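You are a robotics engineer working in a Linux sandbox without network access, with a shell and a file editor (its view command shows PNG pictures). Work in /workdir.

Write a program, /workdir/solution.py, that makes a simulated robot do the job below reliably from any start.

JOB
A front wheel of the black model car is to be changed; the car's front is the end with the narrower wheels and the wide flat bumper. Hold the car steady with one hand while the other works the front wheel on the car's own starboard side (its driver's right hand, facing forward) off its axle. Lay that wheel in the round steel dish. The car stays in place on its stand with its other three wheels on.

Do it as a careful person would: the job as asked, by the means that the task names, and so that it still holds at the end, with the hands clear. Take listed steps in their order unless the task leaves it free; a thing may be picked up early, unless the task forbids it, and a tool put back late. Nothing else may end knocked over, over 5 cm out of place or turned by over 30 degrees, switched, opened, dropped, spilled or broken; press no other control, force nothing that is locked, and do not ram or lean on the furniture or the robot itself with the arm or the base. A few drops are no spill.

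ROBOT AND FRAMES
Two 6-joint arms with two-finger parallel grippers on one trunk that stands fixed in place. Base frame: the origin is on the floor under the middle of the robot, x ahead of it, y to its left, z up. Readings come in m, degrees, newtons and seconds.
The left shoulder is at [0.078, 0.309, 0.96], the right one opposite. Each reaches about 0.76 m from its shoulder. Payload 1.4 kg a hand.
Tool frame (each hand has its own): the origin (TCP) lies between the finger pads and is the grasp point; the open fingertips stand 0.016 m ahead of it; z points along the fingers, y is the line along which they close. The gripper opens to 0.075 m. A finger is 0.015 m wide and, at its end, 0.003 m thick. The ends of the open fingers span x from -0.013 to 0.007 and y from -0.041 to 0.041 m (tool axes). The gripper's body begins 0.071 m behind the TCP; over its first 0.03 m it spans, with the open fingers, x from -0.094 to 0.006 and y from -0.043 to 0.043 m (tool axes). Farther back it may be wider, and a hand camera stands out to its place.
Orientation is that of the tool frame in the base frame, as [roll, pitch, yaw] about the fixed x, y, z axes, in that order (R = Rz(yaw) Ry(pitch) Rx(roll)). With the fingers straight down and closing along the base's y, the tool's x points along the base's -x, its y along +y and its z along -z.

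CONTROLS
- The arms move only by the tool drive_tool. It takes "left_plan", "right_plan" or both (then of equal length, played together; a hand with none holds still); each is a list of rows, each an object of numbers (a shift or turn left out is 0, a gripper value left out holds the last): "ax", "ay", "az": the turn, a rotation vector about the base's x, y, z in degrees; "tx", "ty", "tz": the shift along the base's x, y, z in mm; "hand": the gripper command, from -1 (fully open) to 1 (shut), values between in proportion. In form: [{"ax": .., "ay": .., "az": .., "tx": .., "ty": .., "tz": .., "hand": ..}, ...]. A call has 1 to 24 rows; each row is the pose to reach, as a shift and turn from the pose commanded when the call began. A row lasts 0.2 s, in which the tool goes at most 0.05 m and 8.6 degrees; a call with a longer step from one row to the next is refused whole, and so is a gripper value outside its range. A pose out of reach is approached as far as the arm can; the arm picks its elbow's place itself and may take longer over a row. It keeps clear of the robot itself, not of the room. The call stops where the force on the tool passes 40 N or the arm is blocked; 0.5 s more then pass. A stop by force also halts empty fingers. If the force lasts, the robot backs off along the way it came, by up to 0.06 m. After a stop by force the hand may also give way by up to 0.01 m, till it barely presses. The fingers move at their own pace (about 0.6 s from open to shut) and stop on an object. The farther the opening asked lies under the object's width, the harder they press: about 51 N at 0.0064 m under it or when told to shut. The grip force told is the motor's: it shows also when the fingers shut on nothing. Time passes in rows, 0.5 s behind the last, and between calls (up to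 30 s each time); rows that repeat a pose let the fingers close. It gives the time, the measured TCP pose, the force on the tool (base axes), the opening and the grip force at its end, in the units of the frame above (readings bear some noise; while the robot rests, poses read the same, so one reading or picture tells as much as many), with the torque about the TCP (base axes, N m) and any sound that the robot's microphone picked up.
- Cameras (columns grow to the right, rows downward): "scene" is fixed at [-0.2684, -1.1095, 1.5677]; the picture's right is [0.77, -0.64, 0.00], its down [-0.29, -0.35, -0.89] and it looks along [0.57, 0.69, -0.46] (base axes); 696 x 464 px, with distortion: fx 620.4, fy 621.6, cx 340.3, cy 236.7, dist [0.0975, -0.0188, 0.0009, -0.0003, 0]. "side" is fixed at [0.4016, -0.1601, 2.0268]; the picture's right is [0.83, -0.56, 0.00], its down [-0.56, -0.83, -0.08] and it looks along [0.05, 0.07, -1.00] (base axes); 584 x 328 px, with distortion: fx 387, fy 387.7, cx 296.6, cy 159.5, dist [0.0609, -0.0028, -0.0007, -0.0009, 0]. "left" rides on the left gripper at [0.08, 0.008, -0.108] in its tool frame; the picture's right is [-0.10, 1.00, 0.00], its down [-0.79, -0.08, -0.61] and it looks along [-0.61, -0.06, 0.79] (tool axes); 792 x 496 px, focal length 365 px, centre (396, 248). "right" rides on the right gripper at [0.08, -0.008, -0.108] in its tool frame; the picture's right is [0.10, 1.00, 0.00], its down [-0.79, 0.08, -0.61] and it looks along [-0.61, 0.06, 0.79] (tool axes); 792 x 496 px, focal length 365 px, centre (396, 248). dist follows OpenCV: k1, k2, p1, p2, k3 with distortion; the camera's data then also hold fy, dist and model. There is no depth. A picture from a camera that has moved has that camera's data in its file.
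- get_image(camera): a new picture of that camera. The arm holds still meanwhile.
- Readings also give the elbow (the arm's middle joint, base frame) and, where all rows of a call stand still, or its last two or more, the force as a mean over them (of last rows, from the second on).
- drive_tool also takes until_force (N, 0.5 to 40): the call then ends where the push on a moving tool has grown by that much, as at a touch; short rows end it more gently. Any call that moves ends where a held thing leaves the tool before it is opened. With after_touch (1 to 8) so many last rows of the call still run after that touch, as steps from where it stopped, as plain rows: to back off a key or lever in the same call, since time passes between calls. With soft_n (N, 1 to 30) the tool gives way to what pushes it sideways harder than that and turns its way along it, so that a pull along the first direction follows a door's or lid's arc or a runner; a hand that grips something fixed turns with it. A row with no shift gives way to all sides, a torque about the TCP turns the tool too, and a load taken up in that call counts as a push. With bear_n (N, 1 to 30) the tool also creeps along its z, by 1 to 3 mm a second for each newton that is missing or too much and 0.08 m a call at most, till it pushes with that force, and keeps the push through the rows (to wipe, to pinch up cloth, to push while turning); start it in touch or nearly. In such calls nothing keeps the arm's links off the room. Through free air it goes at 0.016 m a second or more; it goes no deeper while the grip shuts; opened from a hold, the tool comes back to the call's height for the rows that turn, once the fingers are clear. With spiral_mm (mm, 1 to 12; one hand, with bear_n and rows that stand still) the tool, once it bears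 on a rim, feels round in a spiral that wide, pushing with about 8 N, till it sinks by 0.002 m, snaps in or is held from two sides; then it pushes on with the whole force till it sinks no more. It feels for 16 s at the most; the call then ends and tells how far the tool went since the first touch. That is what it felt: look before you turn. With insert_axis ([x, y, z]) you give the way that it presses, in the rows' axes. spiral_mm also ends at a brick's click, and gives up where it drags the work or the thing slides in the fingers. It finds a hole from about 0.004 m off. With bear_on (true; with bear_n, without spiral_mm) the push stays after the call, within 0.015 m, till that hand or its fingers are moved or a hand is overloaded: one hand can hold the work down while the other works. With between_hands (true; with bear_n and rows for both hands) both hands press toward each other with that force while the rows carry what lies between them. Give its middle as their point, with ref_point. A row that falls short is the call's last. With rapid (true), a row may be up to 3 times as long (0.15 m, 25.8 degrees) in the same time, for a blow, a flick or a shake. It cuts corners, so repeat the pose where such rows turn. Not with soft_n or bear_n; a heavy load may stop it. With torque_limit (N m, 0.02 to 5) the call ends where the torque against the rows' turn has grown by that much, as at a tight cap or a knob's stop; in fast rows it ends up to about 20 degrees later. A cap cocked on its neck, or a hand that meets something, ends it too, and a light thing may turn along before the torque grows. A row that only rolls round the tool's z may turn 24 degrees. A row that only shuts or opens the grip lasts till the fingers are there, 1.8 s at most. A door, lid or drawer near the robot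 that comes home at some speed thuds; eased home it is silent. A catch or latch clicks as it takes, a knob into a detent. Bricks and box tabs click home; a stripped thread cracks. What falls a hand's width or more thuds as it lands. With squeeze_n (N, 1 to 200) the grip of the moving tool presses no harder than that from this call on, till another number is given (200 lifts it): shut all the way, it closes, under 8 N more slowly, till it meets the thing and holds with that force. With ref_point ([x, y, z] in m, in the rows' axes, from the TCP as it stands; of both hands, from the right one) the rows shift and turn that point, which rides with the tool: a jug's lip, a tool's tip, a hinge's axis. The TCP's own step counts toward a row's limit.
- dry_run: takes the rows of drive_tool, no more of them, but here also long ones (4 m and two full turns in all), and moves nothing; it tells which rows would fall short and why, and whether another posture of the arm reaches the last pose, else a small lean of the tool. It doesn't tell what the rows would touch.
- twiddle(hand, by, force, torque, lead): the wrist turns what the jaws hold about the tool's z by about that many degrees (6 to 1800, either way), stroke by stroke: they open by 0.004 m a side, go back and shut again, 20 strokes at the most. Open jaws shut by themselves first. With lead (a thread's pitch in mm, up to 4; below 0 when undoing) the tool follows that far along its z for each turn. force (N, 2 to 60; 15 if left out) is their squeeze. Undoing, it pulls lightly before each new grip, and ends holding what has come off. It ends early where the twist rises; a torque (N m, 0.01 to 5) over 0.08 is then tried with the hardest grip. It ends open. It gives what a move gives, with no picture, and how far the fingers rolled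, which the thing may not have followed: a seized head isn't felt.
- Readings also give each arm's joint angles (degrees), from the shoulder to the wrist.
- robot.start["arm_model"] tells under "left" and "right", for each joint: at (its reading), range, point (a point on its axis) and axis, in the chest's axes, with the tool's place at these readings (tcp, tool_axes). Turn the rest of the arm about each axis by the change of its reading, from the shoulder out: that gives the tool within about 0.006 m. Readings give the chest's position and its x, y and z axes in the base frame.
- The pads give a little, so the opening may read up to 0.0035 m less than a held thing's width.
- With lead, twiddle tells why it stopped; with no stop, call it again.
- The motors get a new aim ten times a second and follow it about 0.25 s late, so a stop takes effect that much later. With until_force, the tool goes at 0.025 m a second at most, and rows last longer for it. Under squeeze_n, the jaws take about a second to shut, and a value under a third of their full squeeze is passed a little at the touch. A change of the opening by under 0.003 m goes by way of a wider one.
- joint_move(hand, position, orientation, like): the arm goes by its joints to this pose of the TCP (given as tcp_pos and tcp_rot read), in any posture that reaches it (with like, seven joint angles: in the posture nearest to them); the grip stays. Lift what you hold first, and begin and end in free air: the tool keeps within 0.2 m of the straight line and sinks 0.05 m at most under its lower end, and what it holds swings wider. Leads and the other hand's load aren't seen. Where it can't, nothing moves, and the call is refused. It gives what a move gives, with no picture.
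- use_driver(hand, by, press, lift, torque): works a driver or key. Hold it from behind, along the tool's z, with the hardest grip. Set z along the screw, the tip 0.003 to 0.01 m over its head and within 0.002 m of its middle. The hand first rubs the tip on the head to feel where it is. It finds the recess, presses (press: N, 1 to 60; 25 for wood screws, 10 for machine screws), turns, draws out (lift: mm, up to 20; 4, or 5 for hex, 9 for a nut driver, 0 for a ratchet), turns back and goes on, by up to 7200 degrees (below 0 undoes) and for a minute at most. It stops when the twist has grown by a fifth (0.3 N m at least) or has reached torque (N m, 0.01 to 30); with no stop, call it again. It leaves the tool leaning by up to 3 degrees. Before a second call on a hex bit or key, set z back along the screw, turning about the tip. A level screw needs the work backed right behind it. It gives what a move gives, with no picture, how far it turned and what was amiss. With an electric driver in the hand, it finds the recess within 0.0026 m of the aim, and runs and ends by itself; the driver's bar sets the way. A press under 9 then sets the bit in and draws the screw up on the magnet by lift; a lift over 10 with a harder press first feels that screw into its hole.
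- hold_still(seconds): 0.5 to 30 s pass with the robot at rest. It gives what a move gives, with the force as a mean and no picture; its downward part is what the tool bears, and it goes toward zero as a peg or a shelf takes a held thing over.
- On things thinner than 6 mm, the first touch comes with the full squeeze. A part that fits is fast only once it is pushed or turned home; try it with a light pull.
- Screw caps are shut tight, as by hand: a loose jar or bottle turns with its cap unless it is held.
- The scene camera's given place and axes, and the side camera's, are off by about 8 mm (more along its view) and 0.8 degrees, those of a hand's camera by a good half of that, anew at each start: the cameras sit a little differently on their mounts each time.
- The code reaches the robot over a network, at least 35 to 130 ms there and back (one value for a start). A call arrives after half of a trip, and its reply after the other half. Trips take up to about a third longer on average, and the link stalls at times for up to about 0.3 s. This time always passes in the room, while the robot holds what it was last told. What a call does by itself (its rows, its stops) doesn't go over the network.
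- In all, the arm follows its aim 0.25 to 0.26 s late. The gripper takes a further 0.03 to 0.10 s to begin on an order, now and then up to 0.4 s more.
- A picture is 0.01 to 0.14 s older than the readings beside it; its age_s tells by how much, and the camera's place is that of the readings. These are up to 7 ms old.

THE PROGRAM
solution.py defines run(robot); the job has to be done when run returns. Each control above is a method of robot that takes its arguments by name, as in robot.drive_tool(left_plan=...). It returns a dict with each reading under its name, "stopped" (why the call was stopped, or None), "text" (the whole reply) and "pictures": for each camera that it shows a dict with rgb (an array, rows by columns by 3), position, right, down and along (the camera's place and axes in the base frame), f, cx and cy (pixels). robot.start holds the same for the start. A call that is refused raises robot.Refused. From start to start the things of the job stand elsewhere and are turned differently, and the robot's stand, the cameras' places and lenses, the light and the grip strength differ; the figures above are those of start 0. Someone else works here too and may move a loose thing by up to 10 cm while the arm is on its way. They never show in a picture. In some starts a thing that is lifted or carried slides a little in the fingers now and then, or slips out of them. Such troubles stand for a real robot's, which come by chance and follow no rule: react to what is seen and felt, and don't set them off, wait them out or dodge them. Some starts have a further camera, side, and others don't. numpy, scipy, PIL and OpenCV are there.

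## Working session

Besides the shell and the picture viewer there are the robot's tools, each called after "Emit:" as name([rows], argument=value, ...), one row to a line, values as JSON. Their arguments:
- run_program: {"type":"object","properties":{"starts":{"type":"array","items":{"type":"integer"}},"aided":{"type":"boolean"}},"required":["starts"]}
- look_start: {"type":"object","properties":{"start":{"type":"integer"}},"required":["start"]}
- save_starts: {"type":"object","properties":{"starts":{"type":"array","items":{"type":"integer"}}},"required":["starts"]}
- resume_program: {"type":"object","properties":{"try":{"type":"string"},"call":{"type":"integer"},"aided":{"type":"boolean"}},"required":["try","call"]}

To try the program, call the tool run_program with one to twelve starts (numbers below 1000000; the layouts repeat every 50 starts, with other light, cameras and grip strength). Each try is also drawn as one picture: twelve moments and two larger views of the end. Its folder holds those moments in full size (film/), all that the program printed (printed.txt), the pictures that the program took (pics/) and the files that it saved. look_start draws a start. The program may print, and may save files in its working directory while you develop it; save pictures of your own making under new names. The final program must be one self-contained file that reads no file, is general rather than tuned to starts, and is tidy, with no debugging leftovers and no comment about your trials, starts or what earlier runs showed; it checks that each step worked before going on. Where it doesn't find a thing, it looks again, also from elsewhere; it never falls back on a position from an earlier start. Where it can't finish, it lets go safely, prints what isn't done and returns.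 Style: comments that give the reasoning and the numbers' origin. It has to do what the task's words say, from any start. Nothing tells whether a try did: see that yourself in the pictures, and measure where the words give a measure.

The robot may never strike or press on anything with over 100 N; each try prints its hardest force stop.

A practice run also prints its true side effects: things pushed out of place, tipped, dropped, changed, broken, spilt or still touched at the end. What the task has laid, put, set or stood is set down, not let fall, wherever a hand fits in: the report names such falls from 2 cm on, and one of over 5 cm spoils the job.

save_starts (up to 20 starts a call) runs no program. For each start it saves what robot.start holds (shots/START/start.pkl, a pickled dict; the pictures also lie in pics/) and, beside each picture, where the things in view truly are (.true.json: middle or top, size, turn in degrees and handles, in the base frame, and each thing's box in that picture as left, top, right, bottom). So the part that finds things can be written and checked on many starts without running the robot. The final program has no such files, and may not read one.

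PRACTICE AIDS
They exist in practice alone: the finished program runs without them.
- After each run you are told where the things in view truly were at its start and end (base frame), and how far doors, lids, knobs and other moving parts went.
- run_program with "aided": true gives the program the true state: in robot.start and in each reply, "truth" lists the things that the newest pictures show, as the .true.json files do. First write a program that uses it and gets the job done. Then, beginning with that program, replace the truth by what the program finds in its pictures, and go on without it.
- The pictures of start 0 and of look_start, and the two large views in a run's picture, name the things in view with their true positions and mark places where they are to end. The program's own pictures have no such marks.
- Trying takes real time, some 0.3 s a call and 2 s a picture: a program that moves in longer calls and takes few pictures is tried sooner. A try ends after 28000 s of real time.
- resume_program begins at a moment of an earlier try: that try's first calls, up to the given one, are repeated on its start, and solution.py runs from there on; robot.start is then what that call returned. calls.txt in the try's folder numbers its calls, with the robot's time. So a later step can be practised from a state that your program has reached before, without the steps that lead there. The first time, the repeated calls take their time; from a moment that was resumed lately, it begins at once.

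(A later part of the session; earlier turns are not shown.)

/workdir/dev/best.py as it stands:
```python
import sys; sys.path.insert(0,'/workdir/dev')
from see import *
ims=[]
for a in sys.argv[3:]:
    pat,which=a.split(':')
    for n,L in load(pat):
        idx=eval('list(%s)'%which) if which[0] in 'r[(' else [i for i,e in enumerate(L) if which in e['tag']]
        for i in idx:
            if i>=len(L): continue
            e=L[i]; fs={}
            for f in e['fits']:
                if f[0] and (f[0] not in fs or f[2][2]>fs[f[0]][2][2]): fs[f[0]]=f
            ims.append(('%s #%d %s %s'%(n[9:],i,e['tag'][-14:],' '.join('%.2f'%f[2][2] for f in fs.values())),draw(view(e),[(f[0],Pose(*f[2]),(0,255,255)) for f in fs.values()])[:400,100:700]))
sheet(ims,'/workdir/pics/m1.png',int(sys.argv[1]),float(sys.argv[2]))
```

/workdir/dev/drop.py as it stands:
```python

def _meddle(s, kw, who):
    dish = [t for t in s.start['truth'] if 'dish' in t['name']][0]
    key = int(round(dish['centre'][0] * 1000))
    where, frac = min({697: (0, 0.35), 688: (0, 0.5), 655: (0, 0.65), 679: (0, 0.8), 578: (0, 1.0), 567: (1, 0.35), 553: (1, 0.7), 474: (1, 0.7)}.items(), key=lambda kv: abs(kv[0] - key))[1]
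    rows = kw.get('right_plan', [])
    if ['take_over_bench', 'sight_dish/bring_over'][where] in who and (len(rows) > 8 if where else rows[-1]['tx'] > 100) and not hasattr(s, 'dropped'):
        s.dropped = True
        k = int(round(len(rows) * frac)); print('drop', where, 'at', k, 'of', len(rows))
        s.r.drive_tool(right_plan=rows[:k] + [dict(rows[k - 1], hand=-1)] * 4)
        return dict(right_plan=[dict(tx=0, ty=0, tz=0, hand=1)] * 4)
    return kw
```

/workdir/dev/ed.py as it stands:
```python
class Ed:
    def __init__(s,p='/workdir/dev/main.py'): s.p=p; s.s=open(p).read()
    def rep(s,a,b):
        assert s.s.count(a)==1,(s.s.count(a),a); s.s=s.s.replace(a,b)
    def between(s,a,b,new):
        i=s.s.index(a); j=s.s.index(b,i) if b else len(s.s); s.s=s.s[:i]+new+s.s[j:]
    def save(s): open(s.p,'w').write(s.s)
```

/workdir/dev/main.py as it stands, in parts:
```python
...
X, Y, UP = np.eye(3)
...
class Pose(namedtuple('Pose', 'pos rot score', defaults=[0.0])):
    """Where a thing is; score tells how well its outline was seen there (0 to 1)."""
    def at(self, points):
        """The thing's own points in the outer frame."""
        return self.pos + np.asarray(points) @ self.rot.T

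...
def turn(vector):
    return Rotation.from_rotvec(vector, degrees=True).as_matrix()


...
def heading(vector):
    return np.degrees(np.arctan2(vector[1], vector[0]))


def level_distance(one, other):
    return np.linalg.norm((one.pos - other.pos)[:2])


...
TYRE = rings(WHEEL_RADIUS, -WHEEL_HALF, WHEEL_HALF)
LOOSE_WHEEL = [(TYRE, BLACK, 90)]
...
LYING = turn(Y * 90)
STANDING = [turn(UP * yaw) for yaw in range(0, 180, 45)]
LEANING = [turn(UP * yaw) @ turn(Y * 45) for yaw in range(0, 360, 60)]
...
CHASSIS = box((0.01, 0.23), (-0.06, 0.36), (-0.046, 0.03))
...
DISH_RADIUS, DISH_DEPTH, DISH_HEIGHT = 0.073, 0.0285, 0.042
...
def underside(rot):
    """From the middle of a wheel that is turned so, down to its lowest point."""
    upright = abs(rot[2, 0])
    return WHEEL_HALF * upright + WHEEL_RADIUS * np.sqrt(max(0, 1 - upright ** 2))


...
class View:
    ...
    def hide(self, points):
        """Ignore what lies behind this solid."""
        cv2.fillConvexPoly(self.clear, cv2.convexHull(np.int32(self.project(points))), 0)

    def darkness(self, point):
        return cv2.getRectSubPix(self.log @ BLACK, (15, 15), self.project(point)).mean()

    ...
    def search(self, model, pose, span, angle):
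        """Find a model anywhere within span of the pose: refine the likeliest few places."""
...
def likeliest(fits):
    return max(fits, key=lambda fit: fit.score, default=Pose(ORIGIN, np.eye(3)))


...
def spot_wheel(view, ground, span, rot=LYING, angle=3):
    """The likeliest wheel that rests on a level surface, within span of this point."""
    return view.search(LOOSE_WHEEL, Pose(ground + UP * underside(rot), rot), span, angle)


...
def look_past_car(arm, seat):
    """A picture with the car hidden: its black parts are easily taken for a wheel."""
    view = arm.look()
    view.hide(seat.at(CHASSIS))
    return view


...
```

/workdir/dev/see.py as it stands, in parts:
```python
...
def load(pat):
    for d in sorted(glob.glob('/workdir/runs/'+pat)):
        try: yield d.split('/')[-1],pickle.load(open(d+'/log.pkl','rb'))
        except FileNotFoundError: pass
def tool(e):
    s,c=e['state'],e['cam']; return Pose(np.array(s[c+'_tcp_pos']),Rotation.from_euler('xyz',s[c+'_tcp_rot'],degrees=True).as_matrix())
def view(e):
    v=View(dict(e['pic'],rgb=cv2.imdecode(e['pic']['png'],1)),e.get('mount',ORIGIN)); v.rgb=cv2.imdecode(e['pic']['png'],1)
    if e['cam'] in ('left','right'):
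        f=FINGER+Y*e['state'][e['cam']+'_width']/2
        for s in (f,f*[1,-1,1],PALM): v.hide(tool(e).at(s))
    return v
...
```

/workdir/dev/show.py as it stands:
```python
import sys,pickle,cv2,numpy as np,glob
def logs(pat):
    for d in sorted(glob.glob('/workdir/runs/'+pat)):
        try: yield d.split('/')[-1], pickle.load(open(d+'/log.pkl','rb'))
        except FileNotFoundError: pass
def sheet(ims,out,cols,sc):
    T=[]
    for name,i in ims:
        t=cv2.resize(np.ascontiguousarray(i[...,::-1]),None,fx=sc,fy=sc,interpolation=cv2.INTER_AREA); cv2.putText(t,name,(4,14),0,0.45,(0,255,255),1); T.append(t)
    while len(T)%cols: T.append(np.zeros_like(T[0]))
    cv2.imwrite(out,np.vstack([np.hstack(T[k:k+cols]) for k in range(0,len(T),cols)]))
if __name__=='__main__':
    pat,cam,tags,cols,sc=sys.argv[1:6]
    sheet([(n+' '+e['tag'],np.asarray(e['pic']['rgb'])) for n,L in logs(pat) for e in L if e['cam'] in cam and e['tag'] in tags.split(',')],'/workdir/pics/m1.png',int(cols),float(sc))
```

View /workdir/pics/m1.png

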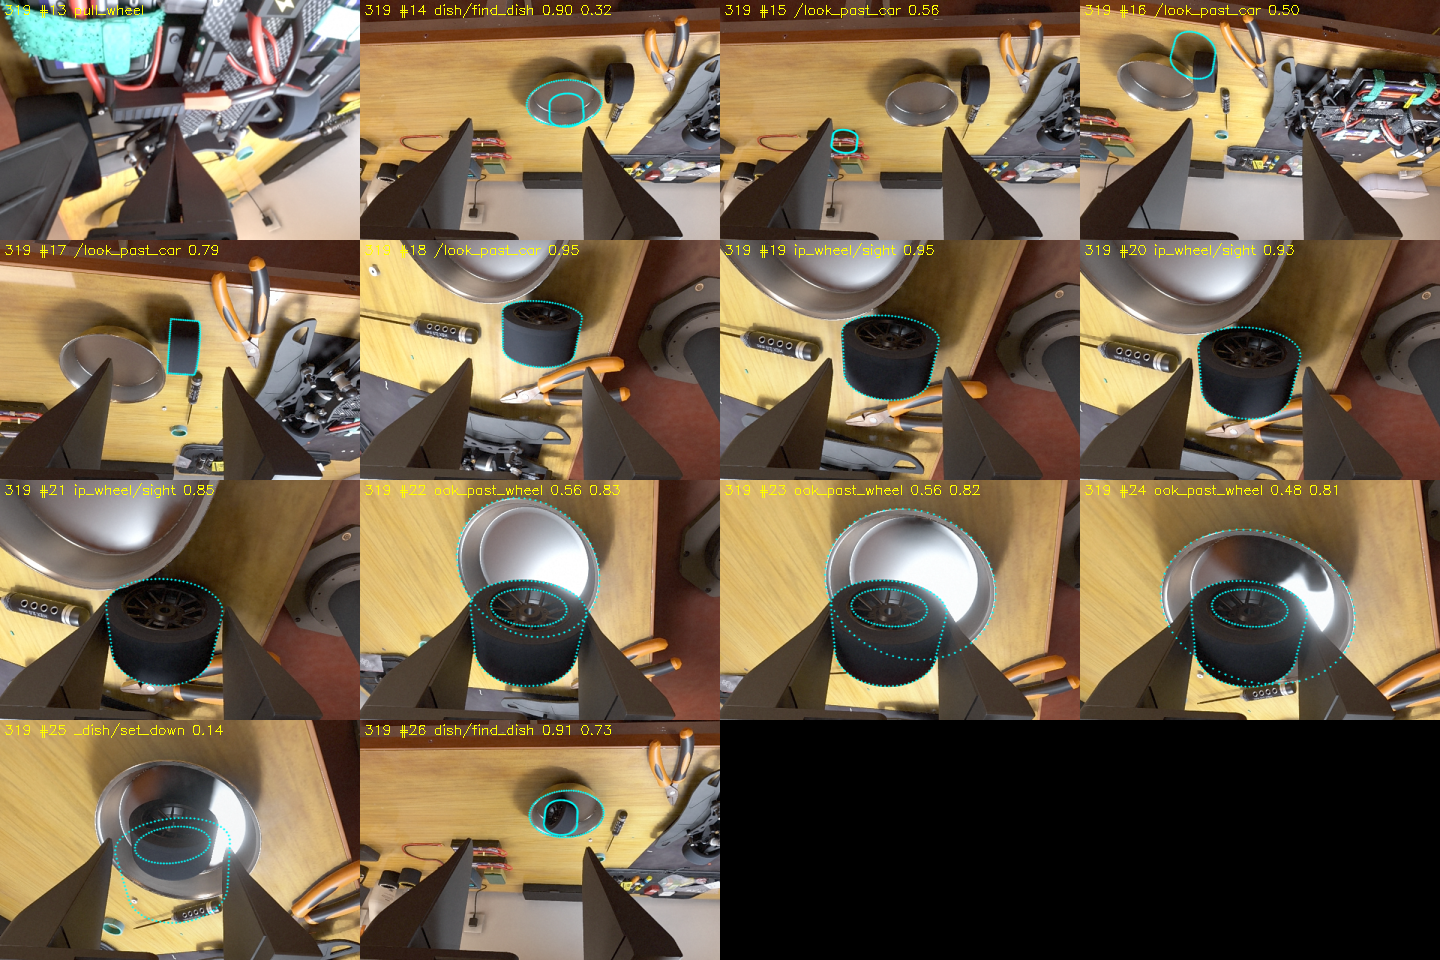

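```bash
cd /workdir; cat > dev/t_spot.py <<'EOF'
import sys,time; sys.path.insert(0,'/workdir/dev')
from see import *
from multiprocessing import Pool
def one(a):
    n,L=a; out=[]
    first=[e for e in L if e['tag']=='find_dish'][-1]; earlier=view(first)
    g=[e for e in L if e['tag'].startswith('grip_wheel')][-1]; seat=Pose(g['fits'][0][2][0],turn(UP*4))
    for i,e in enumerate(L):
        if 'find_dish' in e['tag']: dish=Pose(*e['fits'][0][2])
        if 'spot_fallen' not in e['tag']: continue
        t=tool(e); yaw=heading(t.rot@UP)
        for ways,ang in (([LYING],3),([LYING]+STANDING,10)):
            v=view(e); v.hide(seat.at(CHASSIS)); t0=time.process_time()
            ahead=np.r_[t.pos[:2],dish.pos[2]-DISH_HEIGHT]+turn(UP*yaw)@X*0.25; s=''
            for _ in range(4):
                w=likeliest(spot_wheel(v,ahead,(0.2,0.25,0.015),way,ang) for way in ways); v.hide(w.at(TYRE*1.3))
                d=v.darkness(w.pos)-earlier.darkness(w.pos); od=level_distance(w,dish)<DISH_RADIUS
                s+=' | %.2f %.2f s%.2f d%.1f%s'%(*w.pos[:2],w.score,d,' *' if w.score>0.5 and (d>1.5 or od) else '')
            out.append('%s #%d %d%s %.0fs'%(n[:3]+n[9:],i,len(ways),s,time.process_time()-t0))
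        if len(out)>=4: break
    return '\n'.join(out)
if __name__=='__main__':
    with Pool(8) as p:
        for s in p.map(one,[x for pat in sys.argv[1:] for x in load(pat)]):
            if s: print(s)
EOF
OMP_NUM_THREADS=1 python dev/t_spot.py '049_*' '045_start31[37]' '045_start34*'
```

```text
049319 #15 1 | 0.77 -0.56 s0.56 d0.1 | 0.54 -0.25 s0.47 d3.6 | 0.60 -0.31 s0.35 d0.1 | 0.51 -0.28 s0.54 d4.3 * 2s
049319 #15 5 | 0.53 -0.26 s0.92 d3.8 * | 0.74 -0.55 s0.70 d0.1 | 0.76 -0.26 s0.67 d0.0 | 0.49 -0.28 s0.53 d4.7 * 9s
049319 #16 1 | 0.51 -0.28 s0.50 d3.5 * | 0.55 -0.27 s0.58 d3.3 * | 0.62 -0.41 s0.35 d-0.2 | 0.62 -0.33 s0.51 d-0.4 * 2s
049319 #16 5 | 0.54 -0.26 s0.91 d3.6 * | 0.47 0.03 s0.56 d-0.3 | 0.61 -0.10 s0.54 d-0.3 | 0.51 -0.14 s0.55 d-0.3 10s
049321 #15 1 | 0.60 -0.31 s0.98 d3.2 * | 0.78 -0.52 s0.64 d0.0 | 0.62 -0.44 s0.35 d0.2 | 0.44 -0.22 s0.31 d0.1 2s
049321 #15 5 | 0.60 -0.31 s0.98 d3.2 * | 0.74 -0.52 s0.68 d0.1 | 0.77 -0.24 s0.65 d0.1 | 0.63 -0.44 s0.43 d0.2 10s
049325 #14 1 | 0.50 -0.34 s0.80 d1.0 * | 0.75 -0.23 s0.57 d-0.3 | 0.72 -0.52 s0.49 d-0.3 | 0.76 -0.64 s0.52 d-0.3 2s
049325 #14 5 | 0.50 -0.34 s0.87 d1.0 * | 0.70 -0.53 s0.64 d-0.2 | 0.78 -0.23 s0.66 d-0.4 | 0.47 -0.34 s0.65 d3.9 * 10s
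049341 #15 1 | 0.62 -0.21 s0.73 d2.7 * | 0.72 -0.42 s0.37 d0.1 | 0.71 -0.51 s0.34 d0.1 | 0.62 -0.47 s0.46 d0.1 2s
049341 #15 5 | 0.62 -0.21 s0.80 d2.6 * | 0.67 -0.42 s0.44 d0.1 | 0.55 -0.18 s0.58 d0.1 | 0.68 -0.50 s0.51 d0.1 * 9s
049341 #17 1 | 0.61 -0.21 s0.67 d3.1 * | 0.72 -0.31 s0.36 d0.6 | 0.46 -0.16 s0.33 d0.5 | 0.54 -0.01 s0.46 d0.6 2s
049341 #17 5 | 0.64 -0.21 s0.79 d3.3 * | 0.60 -0.22 s0.65 d3.8 * | 0.78 -0.01 s0.51 d-0.2 | 0.78 -0.15 s0.47 d0.1 10s
049347 #14 1 | 0.64 -0.21 s0.80 d2.8 * | 0.78 -0.67 s0.55 d0.3 | 0.68 -0.55 s0.39 d0.3 | 0.71 -0.47 s0.42 d0.2 2s
049347 #14 5 | 0.64 -0.22 s0.82 d2.8 * | 0.78 -0.66 s0.60 d0.3 | 0.53 -0.17 s0.52 d0.2 | 0.73 -0.47 s0.51 d0.2 * 9s
049347 #23 1 | 0.60 -0.24 s0.65 d3.0 * | 0.77 -0.66 s0.62 d0.0 | 0.67 -0.54 s0.42 d0.6 | 0.69 -0.47 s0.42 d0.1 2s
049347 #23 5 | 0.60 -0.24 s0.75 d3.1 * | 0.77 -0.66 s0.69 d0.1 | 0.53 -0.17 s0.52 d0.0 | 0.71 -0.47 s0.49 d0.1 10s
045313 #14 1 | 0.76 -0.54 s0.67 d0.1 | 0.75 -0.34 s0.46 d0.1 | 0.78 -0.38 s0.50 d0.2 | 0.67 -0.41 s0.38 d0.1 2s
045313 #14 5 | 0.77 -0.55 s0.75 d0.1 | 0.78 -0.24 s0.62 d0.5 | 0.70 -0.35 s0.52 d0.1 * | 0.78 -0.38 s0.66 d0.1 10s
045313 #15 1 | 0.55 -0.07 s0.55 d-2.6 | 0.77 -0.42 s0.41 d0.2 | 0.68 -0.17 s0.36 d0.4 | 0.69 -0.06 s0.37 d-1.1 2s
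045313 #15 5 | 0.54 -0.08 s0.63 d-1.6 | 0.67 -0.07 s0.49 d-1.7 | 0.77 -0.43 s0.43 d0.2 | 0.74 -0.32 s0.45 d2.4 10s
045317 #14 1 | 0.76 -0.54 s0.61 d-0.2 | 0.77 -0.37 s0.42 d0.1 | 0.74 -0.34 s0.61 d0.0 * | 0.62 -0.41 s0.40 d0.0 2s
045317 #14 5 | 0.76 -0.54 s0.61 d-0.2 | 0.73 -0.34 s0.53 d0.0 * | 0.65 -0.21 s0.36 d0.1 | 0.75 -0.42 s0.42 d0.0 10s
045317 #16 1 | 0.69 -0.37 s0.39 d0.1 | 0.57 -0.09 s0.62 d1.5 * | 0.63 -0.38 s0.39 d0.6 | 0.76 -0.33 s0.45 d1.2 2s
045317 #16 5 | 0.54 -0.10 s0.66 d0.9 | 0.79 -0.17 s0.51 d-0.2 | 0.77 -0.09 s0.50 d0.0 | 0.69 -0.36 s0.44 d0.1 10s
045341 #14 1 | 0.59 -0.23 s0.67 d3.2 * | 0.71 -0.42 s0.38 d0.1 | 0.40 -0.54 s0.43 d0.1 | 0.72 -0.47 s0.44 d0.1 2s
045341 #14 5 | 0.59 -0.23 s0.78 d2.8 * | 0.68 -0.42 s0.47 d0.1 | 0.67 -0.50 s0.50 d0.1 * | 0.54 -0.18 s0.53 d0.2 9s
045341 #22 1 | 0.63 -0.21 s0.73 d2.7 * | 0.71 -0.42 s0.37 d-0.0 | 0.70 -0.51 s0.31 d0.0 | 0.61 -0.46 s0.47 d-0.0 2s
045341 #22 5 | 0.60 -0.22 s0.79 d2.7 * | 0.72 -0.46 s0.47 d-0.0 | 0.67 -0.42 s0.54 d-0.0 * | 0.78 -0.67 s0.56 d-0.1 10s
045347 #14 1 | 0.64 -0.22 s0.85 d2.7 * | 0.71 -0.56 s0.38 d0.2 | 0.69 -0.47 s0.42 d0.1 | 0.78 -0.67 s0.55 d0.2 2s
045347 #14 5 | 0.64 -0.22 s0.87 d2.7 * | 0.72 -0.47 s0.51 d0.2 * | 0.78 -0.67 s0.48 d0.1 | 0.53 -0.21 s0.45 d0.3 10s
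```

```bash
cd /workdir; python - <<'EOF'
import sys; sys.path.insert(0,'dev')
from ed import Ed
e=Ed()
e.rep('''    """Yield what looks like a wheel on the bench and was not there in the earlier view:
    spare tyres lie there too. From afar, a standing wheel looks like a lying one."""''','''    """Yield what looks like a wheel on the bench and was not there in the earlier view:
    spare tyres lie there too."""''')
e.rep('''            wheel = spot_wheel(view, ahead, (0.2, 0.25, 0.015))
''','''            wheel = spot_wheel(view, ahead, (0.2, 0.25, 0.015), LYING + STANDING, 10)
''')
e.between("def spot_wheel(","# ---------------------------------------------------------------------- arms",'''def spot_wheel(view, ground, span, ways, angle):
    """The likeliest wheel that rests on a level surface within span of this point,
    turned to within about angle of one of these ways."""
    return likeliest(view.search(LOOSE_WHEEL, Pose(ground + UP * underside(rot), rot), span, angle)
                     for rot in ways)


''')
e.rep("LYING = turn(Y * 90)\n","LYING = [turn(Y * 90)]\n")
e.rep('''        view, ground = look_past_car(arm, seat), np.r_[wheel.pos[:2], bench]
        wheel = likeliest(spot_wheel(view, ground, (0.06, 0.06, 0.02), way, 15)
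                          for way in [LYING] + STANDING + LEANING)
''','''        wheel = spot_wheel(look_past_car(arm, seat), np.r_[wheel.pos[:2], bench],
                           (0.06, 0.06, 0.02), LYING + STANDING + LEANING, 15)
''')
e.rep("(0.03, 0.03, 0.008))","(0.03, 0.03, 0.008), LYING, 3)")
e.save()
EOF
grep -n "LYING" dev/main.py; cat dev/main.py dev/harness.py dev/drop.py > solution.py
```

```text
96:LYING = [turn(Y * 90)]
739:            wheel = spot_wheel(view, ahead, (0.2, 0.25, 0.015), LYING + STANDING, 10)
760:                           (0.06, 0.06, 0.02), LYING + STANDING + LEANING, 15)
822:        wheel = spot_wheel(view, self.dish.pos - UP * DISH_DEPTH, (0.03, 0.03, 0.008), LYING, 3)
```

Emit:
run_program(starts=[347,319,321,341,397,369], aided=true)

```text
start 347: the program ran to its end; ended at 154 s after 114 calls; force stops 0; side effects: none; picture: runs/051_start347/film.png
truly, at the start (base frame, m): model car middle [0.634, 0.069, 0.936], turned -90.0 degrees; right front axle middle [0.522, -0.048, 0.896], turned to -0.0 degrees (shut 0.0, open 360.0); steel parts dish middle [0.679, -0.482, 0.871], turned -85.0 degrees; rear wheel middle [0.512, 0.244, 0.901], turned -86.0 degrees; right rear battery strap middle [0.543, 0.133, 0.896], turned -90.0 degrees; pack A connector middle [0.543, 0.084, 0.907], turned to -0.0 degrees (shut 0.0, open 40.0); right battery plug middle [0.544, 0.06, 0.907], turned 3.0 degrees; battery pack middle [0.538, 0.098, 0.9], turned -87.0 degrees; red battery lead middle [0.544, 0.029, 0.908]; right front battery strap middle [0.549, 0.04, 0.895], turned -90.0 degrees; pinion gear middle [0.573, 0.168, 0.91], turned to -0.0 degrees (shut 0.0, open 360.0); black battery lead middle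 [0.55, 0.029, 0.909]; spur gear middle [0.568, 0.201, 0.906], turned to 0.0 degrees (shut 0.0, open 360.0); front wheel middle [0.528, -0.047, 0.896], turned -86.0 degrees; right steering knuckle middle [0.534, -0.047, 0.896], turned to 0.0 degrees (shut -14.0, open 14.0); pliers middle [0.546, -0.177, 0.857], turned -153.0 degrees
truly, at the end (base frame, m): model car middle [0.635, 0.069, 0.936], turned -90.0 degrees; right front axle middle [0.523, -0.048, 0.896], turned to 6.6 degrees (shut 0.0, open 360.0); steel parts dish middle [0.679, -0.482, 0.871], turned -85.0 degrees; rear wheel middle [0.512, 0.243, 0.901], turned -86.0 degrees; right rear battery strap middle [0.543, 0.132, 0.896], turned -90.0 degrees; pack A connector middle [0.543, 0.083, 0.907], turned to -0.0 degrees (shut 0.0, open 40.0); right battery plug middle [0.545, 0.059, 0.907], turned 4.0 degrees; pinion gear middle [0.574, 0.167, 0.91], turned to 38.0 degrees (shut 0.0, open 360.0); spur gear middle [0.568, 0.2, 0.906], turned to -13.2 degrees (shut 0.0, open 360.0); battery pack middle [0.538, 0.097, 0.9], turned -86.0 degrees; red battery lead middle [0.545, 0.028, 0.908]; right front battery strap middle [0.549, 0.039, 0.895], turned -90.0 degrees; black battery lead middle [0.551, 0.028, 0.909]; car power switch middle [0.59, 0.036, 0.915], slid to 0.0 (shut 0.0, open 0.004); cooling fan middle [0.622, 0.085, 0.916], turned to 0.0 degrees (shut 0.0, open 360.0); right steering knuckle middle [0.534, -0.048, 0.896], turned to -0.4 degrees (shut -14.0, open 14.0)
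truly, parts that move: right front axle turns from 0 (shut) to 360 (open) degrees: -0 at the start, -0 to 6.6 on the way, 6.6 at the end; pack A connector turns from 0 (shut) to 40 (open) degrees: -0 at the start, -0 to -0 on the way, -0 at the end; pinion gear turns from 0 (shut) to 360 (open) degrees: -0 at the start, -0 to 38 on the way, 38 at the end; spur gear turns from 0 (shut) to 360 (open) degrees: 0 at the start, -13.2 to 0 on the way, -13.2 at the end; right steering knuckle turns from -14 (shut) to 14 (open) degrees: 0 at the start, -0.4 to 0 on the way, -0.4 at the end; pliers handle turns from 0 (shut) to 32 (open) degrees: 0 at the start, 0 to 0.2 on the way, -0 at the end; right body post turns from -90 (shut) to 90 (open) degrees: -0 at the start, -0 to -0 on the way, 0 at the end; right rear axle turns from 0 (shut) to 360 (open) degrees: -0 at the start, -0 to -0 on the way, -0 at the end
drop 0 at 6 of 7
Setback: the wheel slipped out of the jaws.
The starboard front wheel is off the car and lies in the dish.

start 319: the program ran to its end; ended at 161 s after 113 calls; force stops 0; side effects: hex driver was pushed out of place; picture: runs/051_start319/film.png
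truly, at the start (base frame, m): model car middle [0.584, 0.069, 0.936], turned -90.0 degrees; steel parts dish middle [0.578, -0.362, 0.871], turned 90.0 degrees; rear wheel middle [0.462, 0.244, 0.901], turned -86.0 degrees; right rear battery strap middle [0.493, 0.133, 0.896], turned -90.0 degrees; pack A connector middle [0.493, 0.084, 0.907], turned to -0.0 degrees (shut 0.0, open 40.0); front wheel middle [0.478, -0.047, 0.896], turned -86.0 degrees; right battery plug middle [0.494, 0.06, 0.907], turned 3.0 degrees; battery pack middle [0.488, 0.098, 0.9], turned -87.0 degrees; pliers middle [0.496, -0.177, 0.857], turned -153.0 degrees; pinion gear middle [0.523, 0.168, 0.91], turned to -0.0 degrees (shut 0.0, open 360.0); spur gear middle [0.518, 0.201, 0.906], turned to 0.0 degrees (shut 0.0, open 360.0); right front battery strap middle [0.499, 0.04, 0.895], turned -90.0 degrees; body clip middle [0.531, -0.096, 0.914], turned -65.0 degrees; pliers handle middle [0.489, -0.208, 0.858], turned to 0.0 degrees (shut 0.0, open 32.0); right body post middle [0.535, -0.095, 0.909], turned to -0.0 degrees (shut -90.0, open 90.0); cooling fan middle [0.572, 0.086, 0.916], turned to 0.0 degrees (shut 0.0, open 360.0)
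truly, at the end (base frame, m): model car middle [0.586, 0.069, 0.936], turned -90.0 degrees; right front axle middle [0.474, -0.049, 0.896], turned to 14.9 degrees (shut 0.0, open 360.0); steel parts dish middle [0.577, -0.362, 0.871], turned 91.0 degrees; rear wheel middle [0.462, 0.243, 0.901], turned -86.0 degrees; right rear battery strap middle [0.494, 0.131, 0.896], turned -90.0 degrees; pack A connector middle [0.494, 0.083, 0.907], turned to -0.0 degrees (shut 0.0, open 40.0); pinion gear middle [0.524, 0.167, 0.91], turned to 86.0 degrees (shut 0.0, open 360.0); spur gear middle [0.518, 0.2, 0.906], turned to -29.8 degrees (shut 0.0, open 360.0); right battery plug middle [0.496, 0.058, 0.907], turned 4.0 degrees; battery pack middle [0.489, 0.097, 0.9], turned -86.0 degrees; red battery lead middle [0.496, 0.028, 0.908]; right front battery strap middle [0.5, 0.039, 0.895], turned -90.0 degrees; black battery lead middle [0.502, 0.028, 0.909]; car power switch middle [0.541, 0.036, 0.915], slid to 0.0 (shut 0.0, open 0.004); cooling fan middle [0.573, 0.085, 0.916], turned to 0.0 degrees (shut 0.0, open 360.0); front wheel middle [0.582, -0.382, 0.899], turned 23.0 degrees
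truly, parts that move: pack A connector turns from 0 (shut) to 40 (open) degrees: -0 at the start, -0 to -0 on the way, -0 at the end; pinion gear turns from 0 (shut) to 360 (open) degrees: -0 at the start, -0 to 86 on the way, 86 at the end; spur gear turns from 0 (shut) to 360 (open) degrees: 0 at the start, -29.8 to 0 on the way, -29.8 at the end; pliers handle turns from 0 (shut) to 32 (open) degrees: 0 at the start, 0 to 0 on the way, 0 at the end; right body post turns from -90 (shut) to 90 (open) degrees: -0 at the start, -0 to -0 on the way, 0 at the end; cooling fan turns from 0 (shut) to 360 (open) degrees: 0 at the start, 0 to 0 on the way, 0 at the end; right front axle turns from 0 (shut) to 360 (open) degrees: -0 at the start, -0 to 15.2 on the way, 14.9 at the end; right rear axle turns from 0 (shut) to 360 (open) degrees: -0 at the start, -0 to -0 on the way, -0 at the end
drop 0 at 8 of 8
Setback: the wheel slipped out of the jaws.
The starboard front wheel is off the car and lies in the dish.

start 321: the program ran to its end; ended at 143 s after 106 calls; force stops 0; side effects: none; picture: runs/051_start321/film.png
truly, at the start (base frame, m): model car middle [0.634, 0.119, 0.936], turned -90.0 degrees; right front axle middle [0.522, 0.003, 0.896], turned to -0.0 degrees (shut 0.0, open 360.0); steel parts dish middle [0.567, -0.425, 0.871], turned 19.0 degrees; pack A connector middle [0.543, 0.134, 0.907], turned to -0.0 degrees (shut 0.0, open 40.0); right rear battery strap middle [0.543, 0.183, 0.896], turned -90.0 degrees; right rear axle middle [0.508, 0.294, 0.901], turned to -0.0 degrees (shut 0.0, open 360.0); right battery plug middle [0.544, 0.11, 0.907], turned 4.0 degrees; rear wheel middle [0.512, 0.294, 0.901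], turned -86.0 degrees; battery pack middle [0.538, 0.148, 0.9], turned -86.0 degrees; red battery lead middle [0.544, 0.079, 0.908]; right front battery strap middle [0.549, 0.09, 0.895], turned -90.0 degrees; black battery lead middle [0.55, 0.079, 0.909]; pinion gear middle [0.573, 0.218, 0.91], turned to -0.0 degrees (shut 0.0, open 360.0); front wheel middle [0.528, 0.003, 0.896], turned -86.0 degrees; spur gear middle [0.568, 0.251, 0.906], turned to 0.0 degrees (shut 0.0, open 360.0); pliers middle [0.546, -0.127, 0.857], turned -153.0 degrees
truly, at the end (base frame, m): model car middle [0.635, 0.119, 0.936], turned -90.0 degrees; right front axle middle [0.522, 0.002, 0.896], turned to 24.1 degrees (shut 0.0, open 360.0); steel parts dish middle [0.567, -0.425, 0.871], turned 19.0 degrees; pack A connector middle [0.543, 0.134, 0.907], turned to -0.0 degrees (shut 0.0, open 40.0); right rear battery strap middle [0.543, 0.182, 0.896], turned -90.0 degrees; right battery plug middle [0.544, 0.109, 0.907], turned 4.0 degrees; rear wheel middle [0.512, 0.293, 0.901], turned -86.0 degrees; red battery lead middle [0.545, 0.078, 0.908]; battery pack middle [0.538, 0.148, 0.9], turned -86.0 degrees; black battery lead middle [0.551, 0.078, 0.909]; right front battery strap middle [0.549, 0.089, 0.895], turned -90.0 degrees; pinion gear middle [0.573, 0.218, 0.91], turned to 139.0 degrees (shut 0.0, open 360.0); spur gear middle [0.568, 0.251, 0.906], turned to -48.1 degrees (shut 0.0, open 360.0); front wheel middle [0.563, -0.424, 0.881], turned -140.0 degrees; car power switch middle [0.59, 0.086, 0.915], slid to 0.0 (shut 0.0, open 0.004); right steering knuckle middle [0.534, 0.003, 0.896], turned to -0.1 degrees (shut -14.0, open 14.0)
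truly, parts that move: right front axle turns from 0 (shut) to 360 (open) degrees: -0 at the start, -0 to 24.2 on the way, 24.1 at the end; pack A connector turns from 0 (shut) to 40 (open) degrees: -0 at the start, -0 to -0 on the way, -0 at the end; right rear axle turns from 0 (shut) to 360 (open) degrees: -0 at the start, -0 to -0 on the way, -0 at the end; pinion gear turns from 0 (shut) to 360 (open) degrees: -0 at the start, -0 to 139 on the way, 139 at the end; spur gear turns from 0 (shut) to 360 (open) degrees: 0 at the start, -48.1 to 0 on the way, -48.1 at the end; pliers handle turns from 0 (shut) to 32 (open) degrees: 0 at the start, 0 to 0 on the way, 0 at the end; cooling fan turns from 0 (shut) to 360 (open) degrees: 0 at the start, 0 to 0 on the way, 0 at the end; right body post turns from -90 (shut) to 90 (open) degrees: -0 at the start, -0 to -0 on the way, -0 at the end
!! 61.4 left press_deck/press ['row 4 (row 4: the arm would meet the other arm; short by 0.008 m and 1.0 degrees)'] None None
drop 1 at 6 of 17
Setback: the wheel slipped out of the jaws.
The starboard front wheel is off the car and lies in the dish.

start 341: the program ran to its end; ended at 136 s after 98 calls; force stops 0; side effects: none; picture: runs/051_start341/film.png
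truly, at the start (base frame, m): model car middle [0.634, 0.019, 0.936], turned -90.0 degrees; right front axle middle [0.522, -0.098, 0.896], turned to -0.0 degrees (shut 0.0, open 360.0); steel parts dish middle [0.655, -0.466, 0.871], turned 108.0 degrees; right rear axle middle [0.508, 0.194, 0.901], turned to -0.0 degrees (shut 0.0, open 360.0); rear wheel middle [0.512, 0.194, 0.901], turned -86.0 degrees; front wheel middle [0.528, -0.097, 0.896], turned -86.0 degrees; right rear battery strap middle [0.543, 0.083, 0.896], turned -90.0 degrees; right steering knuckle middle [0.534, -0.097, 0.896], turned to 0.0 degrees (shut -14.0, open 14.0); pack A connector middle [0.543, 0.034, 0.907], turned to -0.0 degrees (shut 0.0, open 40.0); battery pack middle [0.538, 0.048, 0.9], turned -87.0 degrees; spur gear middle [0.568, 0.151, 0.906], turned to 0.0 degrees (shut 0.0, open 360.0); pliers middle [0.546, -0.227, 0.857], turned -153.0 degrees; right battery plug middle [0.544, 0.01, 0.907], turned 3.0 degrees; pinion gear middle [0.573, 0.118, 0.91], turned to -0.0 degrees (shut 0.0, open 360.0); body clip middle [0.581, -0.146, 0.914], turned -65.0 degrees; red battery lead middle [0.544, -0.021, 0.908]
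truly, at the end (base frame, m): model car middle [0.635, 0.018, 0.936], turned -90.0 degrees; right front axle middle [0.524, -0.099, 0.896], turned to 9.3 degrees (shut 0.0, open 360.0); steel parts dish middle [0.655, -0.466, 0.871], turned 108.0 degrees; rear wheel middle [0.512, 0.192, 0.901], turned -86.0 degrees; right rear battery strap middle [0.543, 0.081, 0.896], turned -90.0 degrees; spur gear middle [0.568, 0.15, 0.906], turned to -18.5 degrees (shut 0.0, open 360.0); pinion gear middle [0.574, 0.117, 0.91], turned to 53.5 degrees (shut 0.0, open 360.0); pack A connector middle [0.543, 0.033, 0.907], turned to -0.0 degrees (shut 0.0, open 40.0); battery pack middle [0.539, 0.047, 0.9], turned -86.0 degrees; right battery plug middle [0.545, 0.008, 0.907], turned 4.0 degrees; red battery lead middle [0.545, -0.023, 0.908]; right front battery strap middle [0.55, -0.012, 0.895], turned -90.0 degrees; black battery lead middle [0.551, -0.023, 0.909]; pliers handle middle [0.538, -0.258, 0.858], turned to 0.0 degrees (shut 0.0, open 32.0); pliers middle [0.546, -0.227, 0.857], turned -152.0 degrees; car power switch middle [0.591, -0.015, 0.915], slid to 0.0 (shut 0.0, open 0.004)
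truly, parts that move: right front axle turns from 0 (shut) to 360 (open) degrees: -0 at the start, -0 to 9.5 on the way, 9.3 at the end; right rear axle turns from 0 (shut) to 360 (open) degrees: -0 at the start, -0 to -0 on the way, -0 at the end; right steering knuckle turns from -14 (shut) to 14 (open) degrees: 0 at the start, -0.2 to 0.5 on the way, 0.5 at the end; pack A connector turns from 0 (shut) to 40 (open) degrees: -0 at the start, -0 to -0 on the way, -0 at the end; spur gear turns from 0 (shut) to 360 (open) degrees: 0 at the start, -18.5 to 0 on the way, -18.5 at the end; pinion gear turns from 0 (shut) to 360 (open) degrees: -0 at the start, -0 to 53.5 on the way, 53.5 at the end; pliers handle turns from 0 (shut) to 32 (open) degrees: 0 at the start, 0 to 0 on the way, 0 at the end; right body post turns from -90 (shut) to 90 (open) degrees: -0 at the start, -0 to -0 on the way, -0 at the end
drop 0 at 5 of 7
Setback: the wheel slipped out of the jaws.
The starboard front wheel is off the car and lies in the dish.

start 397: the program ran to its end; ended at 147 s after 115 calls; force stops 0; side effects: none; picture: runs/051_start397/film.png
truly, at the start (base frame, m): model car middle [0.634, 0.069, 0.936], turned -90.0 degrees; right front axle middle [0.522, -0.048, 0.896], turned to -0.0 degrees (shut 0.0, open 360.0); steel parts dish middle [0.679, -0.482, 0.871], turned -85.0 degrees; front wheel middle [0.528, -0.047, 0.896], turned -86.0 degrees; pliers middle [0.546, -0.177, 0.857], turned -153.0 degrees; right steering knuckle middle [0.534, -0.047, 0.896], turned to 0.0 degrees (shut -14.0, open 14.0); pliers handle middle [0.539, -0.208, 0.858], turned to 0.0 degrees (shut 0.0, open 32.0); body clip middle [0.581, -0.096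, 0.914], turned -65.0 degrees; right body post middle [0.585, -0.095, 0.909], turned to -0.0 degrees (shut -90.0, open 90.0); red battery lead middle [0.544, 0.029, 0.908]; black battery lead middle [0.55, 0.029, 0.909]; right front battery strap middle [0.549, 0.04, 0.895], turned -90.0 degrees; right battery plug middle [0.544, 0.06, 0.907], turned 3.0 degrees; rear wheel middle [0.512, 0.244, 0.901], turned -86.0 degrees; pack A connector middle [0.543, 0.084, 0.907], turned to -0.0 degrees (shut 0.0, open 40.0); battery pack middle [0.538, 0.098, 0.9], turned -87.0 degrees
truly, at the end (base frame, m): model car middle [0.635, 0.069, 0.936], turned -90.0 degrees; right front axle middle [0.523, -0.049, 0.896], turned to 5.8 degrees (shut 0.0, open 360.0); steel parts dish middle [0.679, -0.482, 0.871], turned -84.0 degrees; rear wheel middle [0.512, 0.243, 0.901], turned -86.0 degrees; right rear battery strap middle [0.543, 0.132, 0.896], turned -90.0 degrees; pack A connector middle [0.543, 0.083, 0.907], turned to -0.0 degrees (shut 0.0, open 40.0); right battery plug middle [0.545, 0.059, 0.907], turned 4.0 degrees; pinion gear middle [0.573, 0.167, 0.91], turned to 33.7 degrees (shut 0.0, open 360.0); spur gear middle [0.567, 0.2, 0.906], turned to -11.7 degrees (shut 0.0, open 360.0); battery pack middle [0.538, 0.097, 0.9], turned -86.0 degrees; red battery lead middle [0.545, 0.028, 0.908]; right front battery strap middle [0.549, 0.039, 0.895], turned -90.0 degrees; black battery lead middle [0.551, 0.028, 0.909]; car power switch middle [0.591, 0.036, 0.915], slid to 0.0 (shut 0.0, open 0.004); cooling fan middle [0.622, 0.085, 0.916], turned to 0.0 degrees (shut 0.0, open 360.0); right steering knuckle middle [0.535, -0.048, 0.896], turned to -0.3 degrees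 (shut -14.0, open 14.0)
truly, parts that move: right front axle turns from 0 (shut) to 360 (open) degrees: -0 at the start, -0 to 5.8 on the way, 5.8 at the end; right steering knuckle turns from -14 (shut) to 14 (open) degrees: 0 at the start, -0.3 to 0 on the way, -0.3 at the end; pliers handle turns from 0 (shut) to 32 (open) degrees: 0 at the start, 0 to 0 on the way, -0 at the end; right body post turns from -90 (shut) to 90 (open) degrees: -0 at the start, -0 to -0 on the way, 0 at the end; pack A connector turns from 0 (shut) to 40 (open) degrees: -0 at the start, -0 to -0 on the way, -0 at the end; spur gear turns from 0 (shut) to 360 (open) degrees: 0 at the start, -11.7 to 0 on the way, -11.7 at the end; pinion gear turns from 0 (shut) to 360 (open) degrees: -0 at the start, -0 to 33.7 on the way, 33.7 at the end; right rear axle turns from 0 (shut) to 360 (open) degrees: -0 at the start, -0 to -0 on the way, -0 at the end
drop 0 at 6 of 7
Setback: the wheel slipped out of the jaws.
The starboard front wheel is off the car and lies in the dish.

start 369: the program ran to its end; ended at 143 s after 109 calls; force stops 0; side effects: none; picture: runs/051_start369/film.png
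truly, at the start (base frame, m): model car middle [0.584, 0.069, 0.936], turned -90.0 degrees; right front axle middle [0.472, -0.047, 0.896], turned to -0.0 degrees (shut 0.0, open 360.0); steel parts dish middle [0.578, -0.362, 0.871], turned 90.0 degrees; rear wheel middle [0.462, 0.244, 0.901], turned -86.0 degrees; right rear battery strap middle [0.493, 0.133, 0.896], turned -90.0 degrees; pack A connector middle [0.493, 0.084, 0.907], turned to -0.0 degrees (shut 0.0, open 40.0); battery pack middle [0.488, 0.098, 0.9], turned -87.0 degrees; right battery plug middle [0.494, 0.06, 0.907], turned 3.0 degrees; pinion gear middle [0.523, 0.168, 0.91], turned to -0.0 degrees (shut 0.0, open 360.0); spur gear middle [0.518, 0.201, 0.906], turned to 0.0 degrees (shut 0.0, open 360.0); right front battery strap middle [0.499, 0.04, 0.895], turned -90.0 degrees; front wheel middle [0.478, -0.047, 0.896], turned -86.0 degrees; right steering knuckle middle [0.484, -0.047, 0.896], turned to 0.0 degrees (shut -14.0, open 14.0); pliers middle [0.496, -0.177, 0.857], turned -153.0 degrees; cooling fan middle [0.572, 0.086, 0.916], turned to 0.0 degrees (shut 0.0, open 360.0); right body post middle [0.535, -0.095, 0.909], turned to -0.0 degrees (shut -90.0, open 90.0)
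truly, at the end (base frame, m): model car middle [0.585, 0.069, 0.936], turned -90.0 degrees; right front axle middle [0.473, -0.048, 0.896], turned to 7.1 degrees (shut 0.0, open 360.0); steel parts dish middle [0.578, -0.362, 0.871], turned 90.0 degrees; rear wheel middle [0.462, 0.243, 0.901], turned -86.0 degrees; right rear battery strap middle [0.493, 0.132, 0.896], turned -90.0 degrees; pack A connector middle [0.493, 0.083, 0.907], turned to -0.0 degrees (shut 0.0, open 40.0); pinion gear middle [0.524, 0.167, 0.91], turned to 41.2 degrees (shut 0.0, open 360.0); spur gear middle [0.518, 0.2, 0.906], turned to -14.2 degrees (shut 0.0, open 360.0); right battery plug middle [0.495, 0.059, 0.907], turned 4.0 degrees; battery pack middle [0.489, 0.097, 0.9], turned -86.0 degrees; red battery lead middle [0.495, 0.028, 0.907]; right front battery strap middle [0.499, 0.039, 0.895], turned -90.0 degrees; black battery lead middle [0.501, 0.028, 0.909]; car power switch middle [0.541, 0.036, 0.915], slid to 0.0 (shut 0.0, open 0.004); front wheel middle [0.575, -0.363, 0.881], turned -127.0 degrees; right steering knuckle middle [0.485, -0.048, 0.896], turned to -0.2 degrees (shut -14.0, open 14.0)
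truly, parts that move: right front axle turns from 0 (shut) to 360 (open) degrees: -0 at the start, -0 to 7.3 on the way, 7.1 at the end; pack A connector turns from 0 (shut) to 40 (open) degrees: -0 at the start, -0 to -0 on the way, -0 at the end; pinion gear turns from 0 (shut) to 360 (open) degrees: -0 at the start, -0 to 41.2 on the way, 41.2 at the end; spur gear turns from 0 (shut) to 360 (open) degrees: 0 at the start, -14.2 to 0 on the way, -14.2 at the end; right steering knuckle turns from -14 (shut) to 14 (open) degrees: 0 at the start, -0.2 to 0 on the way, -0.2 at the end; cooling fan turns from 0 (shut) to 360 (open) degrees: 0 at the start, 0 to 0 on the way, 0 at the end; right body post turns from -90 (shut) to 90 (open) degrees: -0 at the start, -0 to -0 on the way, -0 at the end; pliers handle turns from 0 (shut) to 32 (open) degrees: 0 at the start, 0 to 0 on the way, 0 at the end
drop 0 at 8 of 8
Setback: the wheel slipped out of the jaws.
The starboard front wheel is off the car and lies in the dish.
```

```bash
cd /workdir; for d in runs/051_* runs/050_start33[0-5]; do echo $d $(grep -E " l (press_deck/)?press " $d/notes.txt | sed -E 's/ w0.*//; s/^[0-9.]+ l [a-z_\/]+//'); done; python dev/best.py 4 0.6 '051_start319:range(14,22)'
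```

```text
runs/051_start319 d[1, 14, -40] -> [0.5435, -0.0228, 0.9303] F[-10.2, 3.7, 15.0] d[-13, -7, 20] -> [0.5424, -0.0241, 0.9318] F[-4.1, 2.4, 9.9]
runs/051_start321 d[-2, 10, -40] -> [0.5938, 0.0318, 0.926] F[-5.8, 2.8, 13.0] d[-9, -5, 23] -> [0.5923, 0.0295, 0.9275] F[0.3, -0.8, 6.4]
runs/051_start341 d[1, 19, -42] -> [0.5948, -0.0586, 0.9145] F[-8.4, 4.3, 14.4] d[-7, -15, 30] -> [0.5934, -0.0613, 0.9153] F[0.1, -0.2, 9.2]
runs/051_start347 d[-1, 14, -41] -> [0.5952, -0.0171, 0.924] F[-9.2, 3.2, 13.8] d[-7, -10, 27] -> [0.5932, -0.0207, 0.9257] F[-2.8, 3.1, 7.4]
runs/051_start369 d[1, 15, -40] -> [0.5444, -0.0219, 0.9308] F[-8.6, 2.6, 15.7] d[-14, -8, 20] -> [0.543, -0.0235, 0.9323] F[-4.1, 2.3, 8.3]
runs/051_start397 d[-1, 14, -41] -> [0.5951, -0.0163, 0.9241] F[-8.1, 3.6, 14.2] d[-8, -10, 27] -> [0.5943, -0.0177, 0.9258] F[4.0, -3.1, 11.3]
runs/050_start330 d[1, 12, -40] -> [0.5426, -0.0197, 0.9255] F[-4.6, -0.6, 18.0] d[-15, -4, 17] -> [0.5412, -0.0212, 0.9266] F[1.0, -1.2, 12.6]
runs/050_start331 d[4, 18, -40] -> [0.493, -0.067, 0.9256] F[-5.3, 0.0, 15.8] d[-18, -8, 16] -> [0.4914, -0.0684, 0.926] F[-0.1, -0.2, 11.6]
runs/050_start332 d[0, 12, -37] -> [0.4977, -0.0138, 0.9221] F[-11.7, 5.9, 16.1] d[-15, -3, 15] -> [0.4971, -0.0145, 0.9225] F[0.6, -1.5, 13.2]
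runs/050_start333 d[-2, 7, -40] -> [0.597, 0.0414, 0.9179] F[-10.6, 2.3, 13.9] d[-13, -1, 17] -> [0.597, 0.0414, 0.9185] F[-0.7, -1.2, 12.1]
runs/050_start334 d[1, 13, -40] -> [0.5419, -0.02, 0.9284] F[-2.7, -1.6, 17.9] d[-15, -6, 18] -> [0.5404, -0.022, 0.9295] F[-1.0, 0.3, 10.7]
runs/050_start335 d[3, 21, -41] -> [0.5446, -0.0646, 0.9219] F[-3.4, -1.9, 15.7] d[-13, -14, 24] -> [0.5429, -0.0673, 0.9227] F[-0.3, 1.1, 9.4]
```

View /workdir/pics/m1.png

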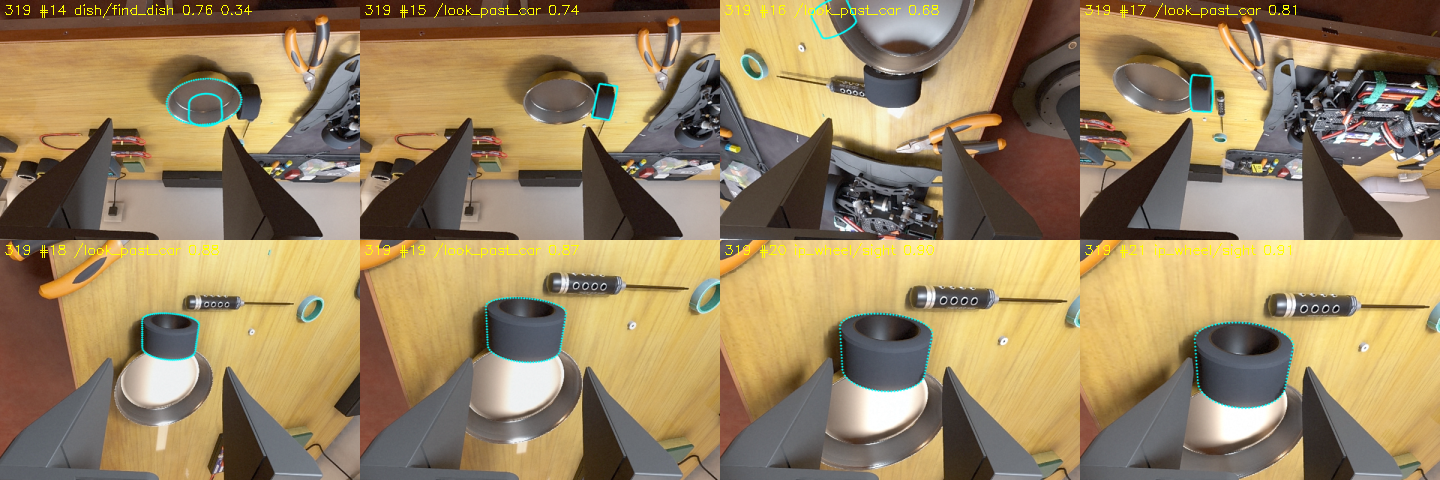

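```bash
cd /workdir; cat > dev/moved.py <<'EOF'

_lay = lay_in_dish
def lay_in_dish(arm, dish):
    d = [t for t in arm.robot.start['truth'] if 'dish' in t['name']][0]['centre']
    a = {679: 150, 578: 270, 567: 0, 474: 30, 490: 90, 655: 200}
    a = min(a.items(), key=lambda kv: abs(kv[0] - d[0] * 1000))[1]
    print('believed off by', a)
    _lay(arm, Pose(dish.pos + turn(UP * a) @ X * 0.1, dish.rot))
EOF
cat dev/main.py dev/harness.py dev/moved.py > solution.py
```

```text
(no output)
```

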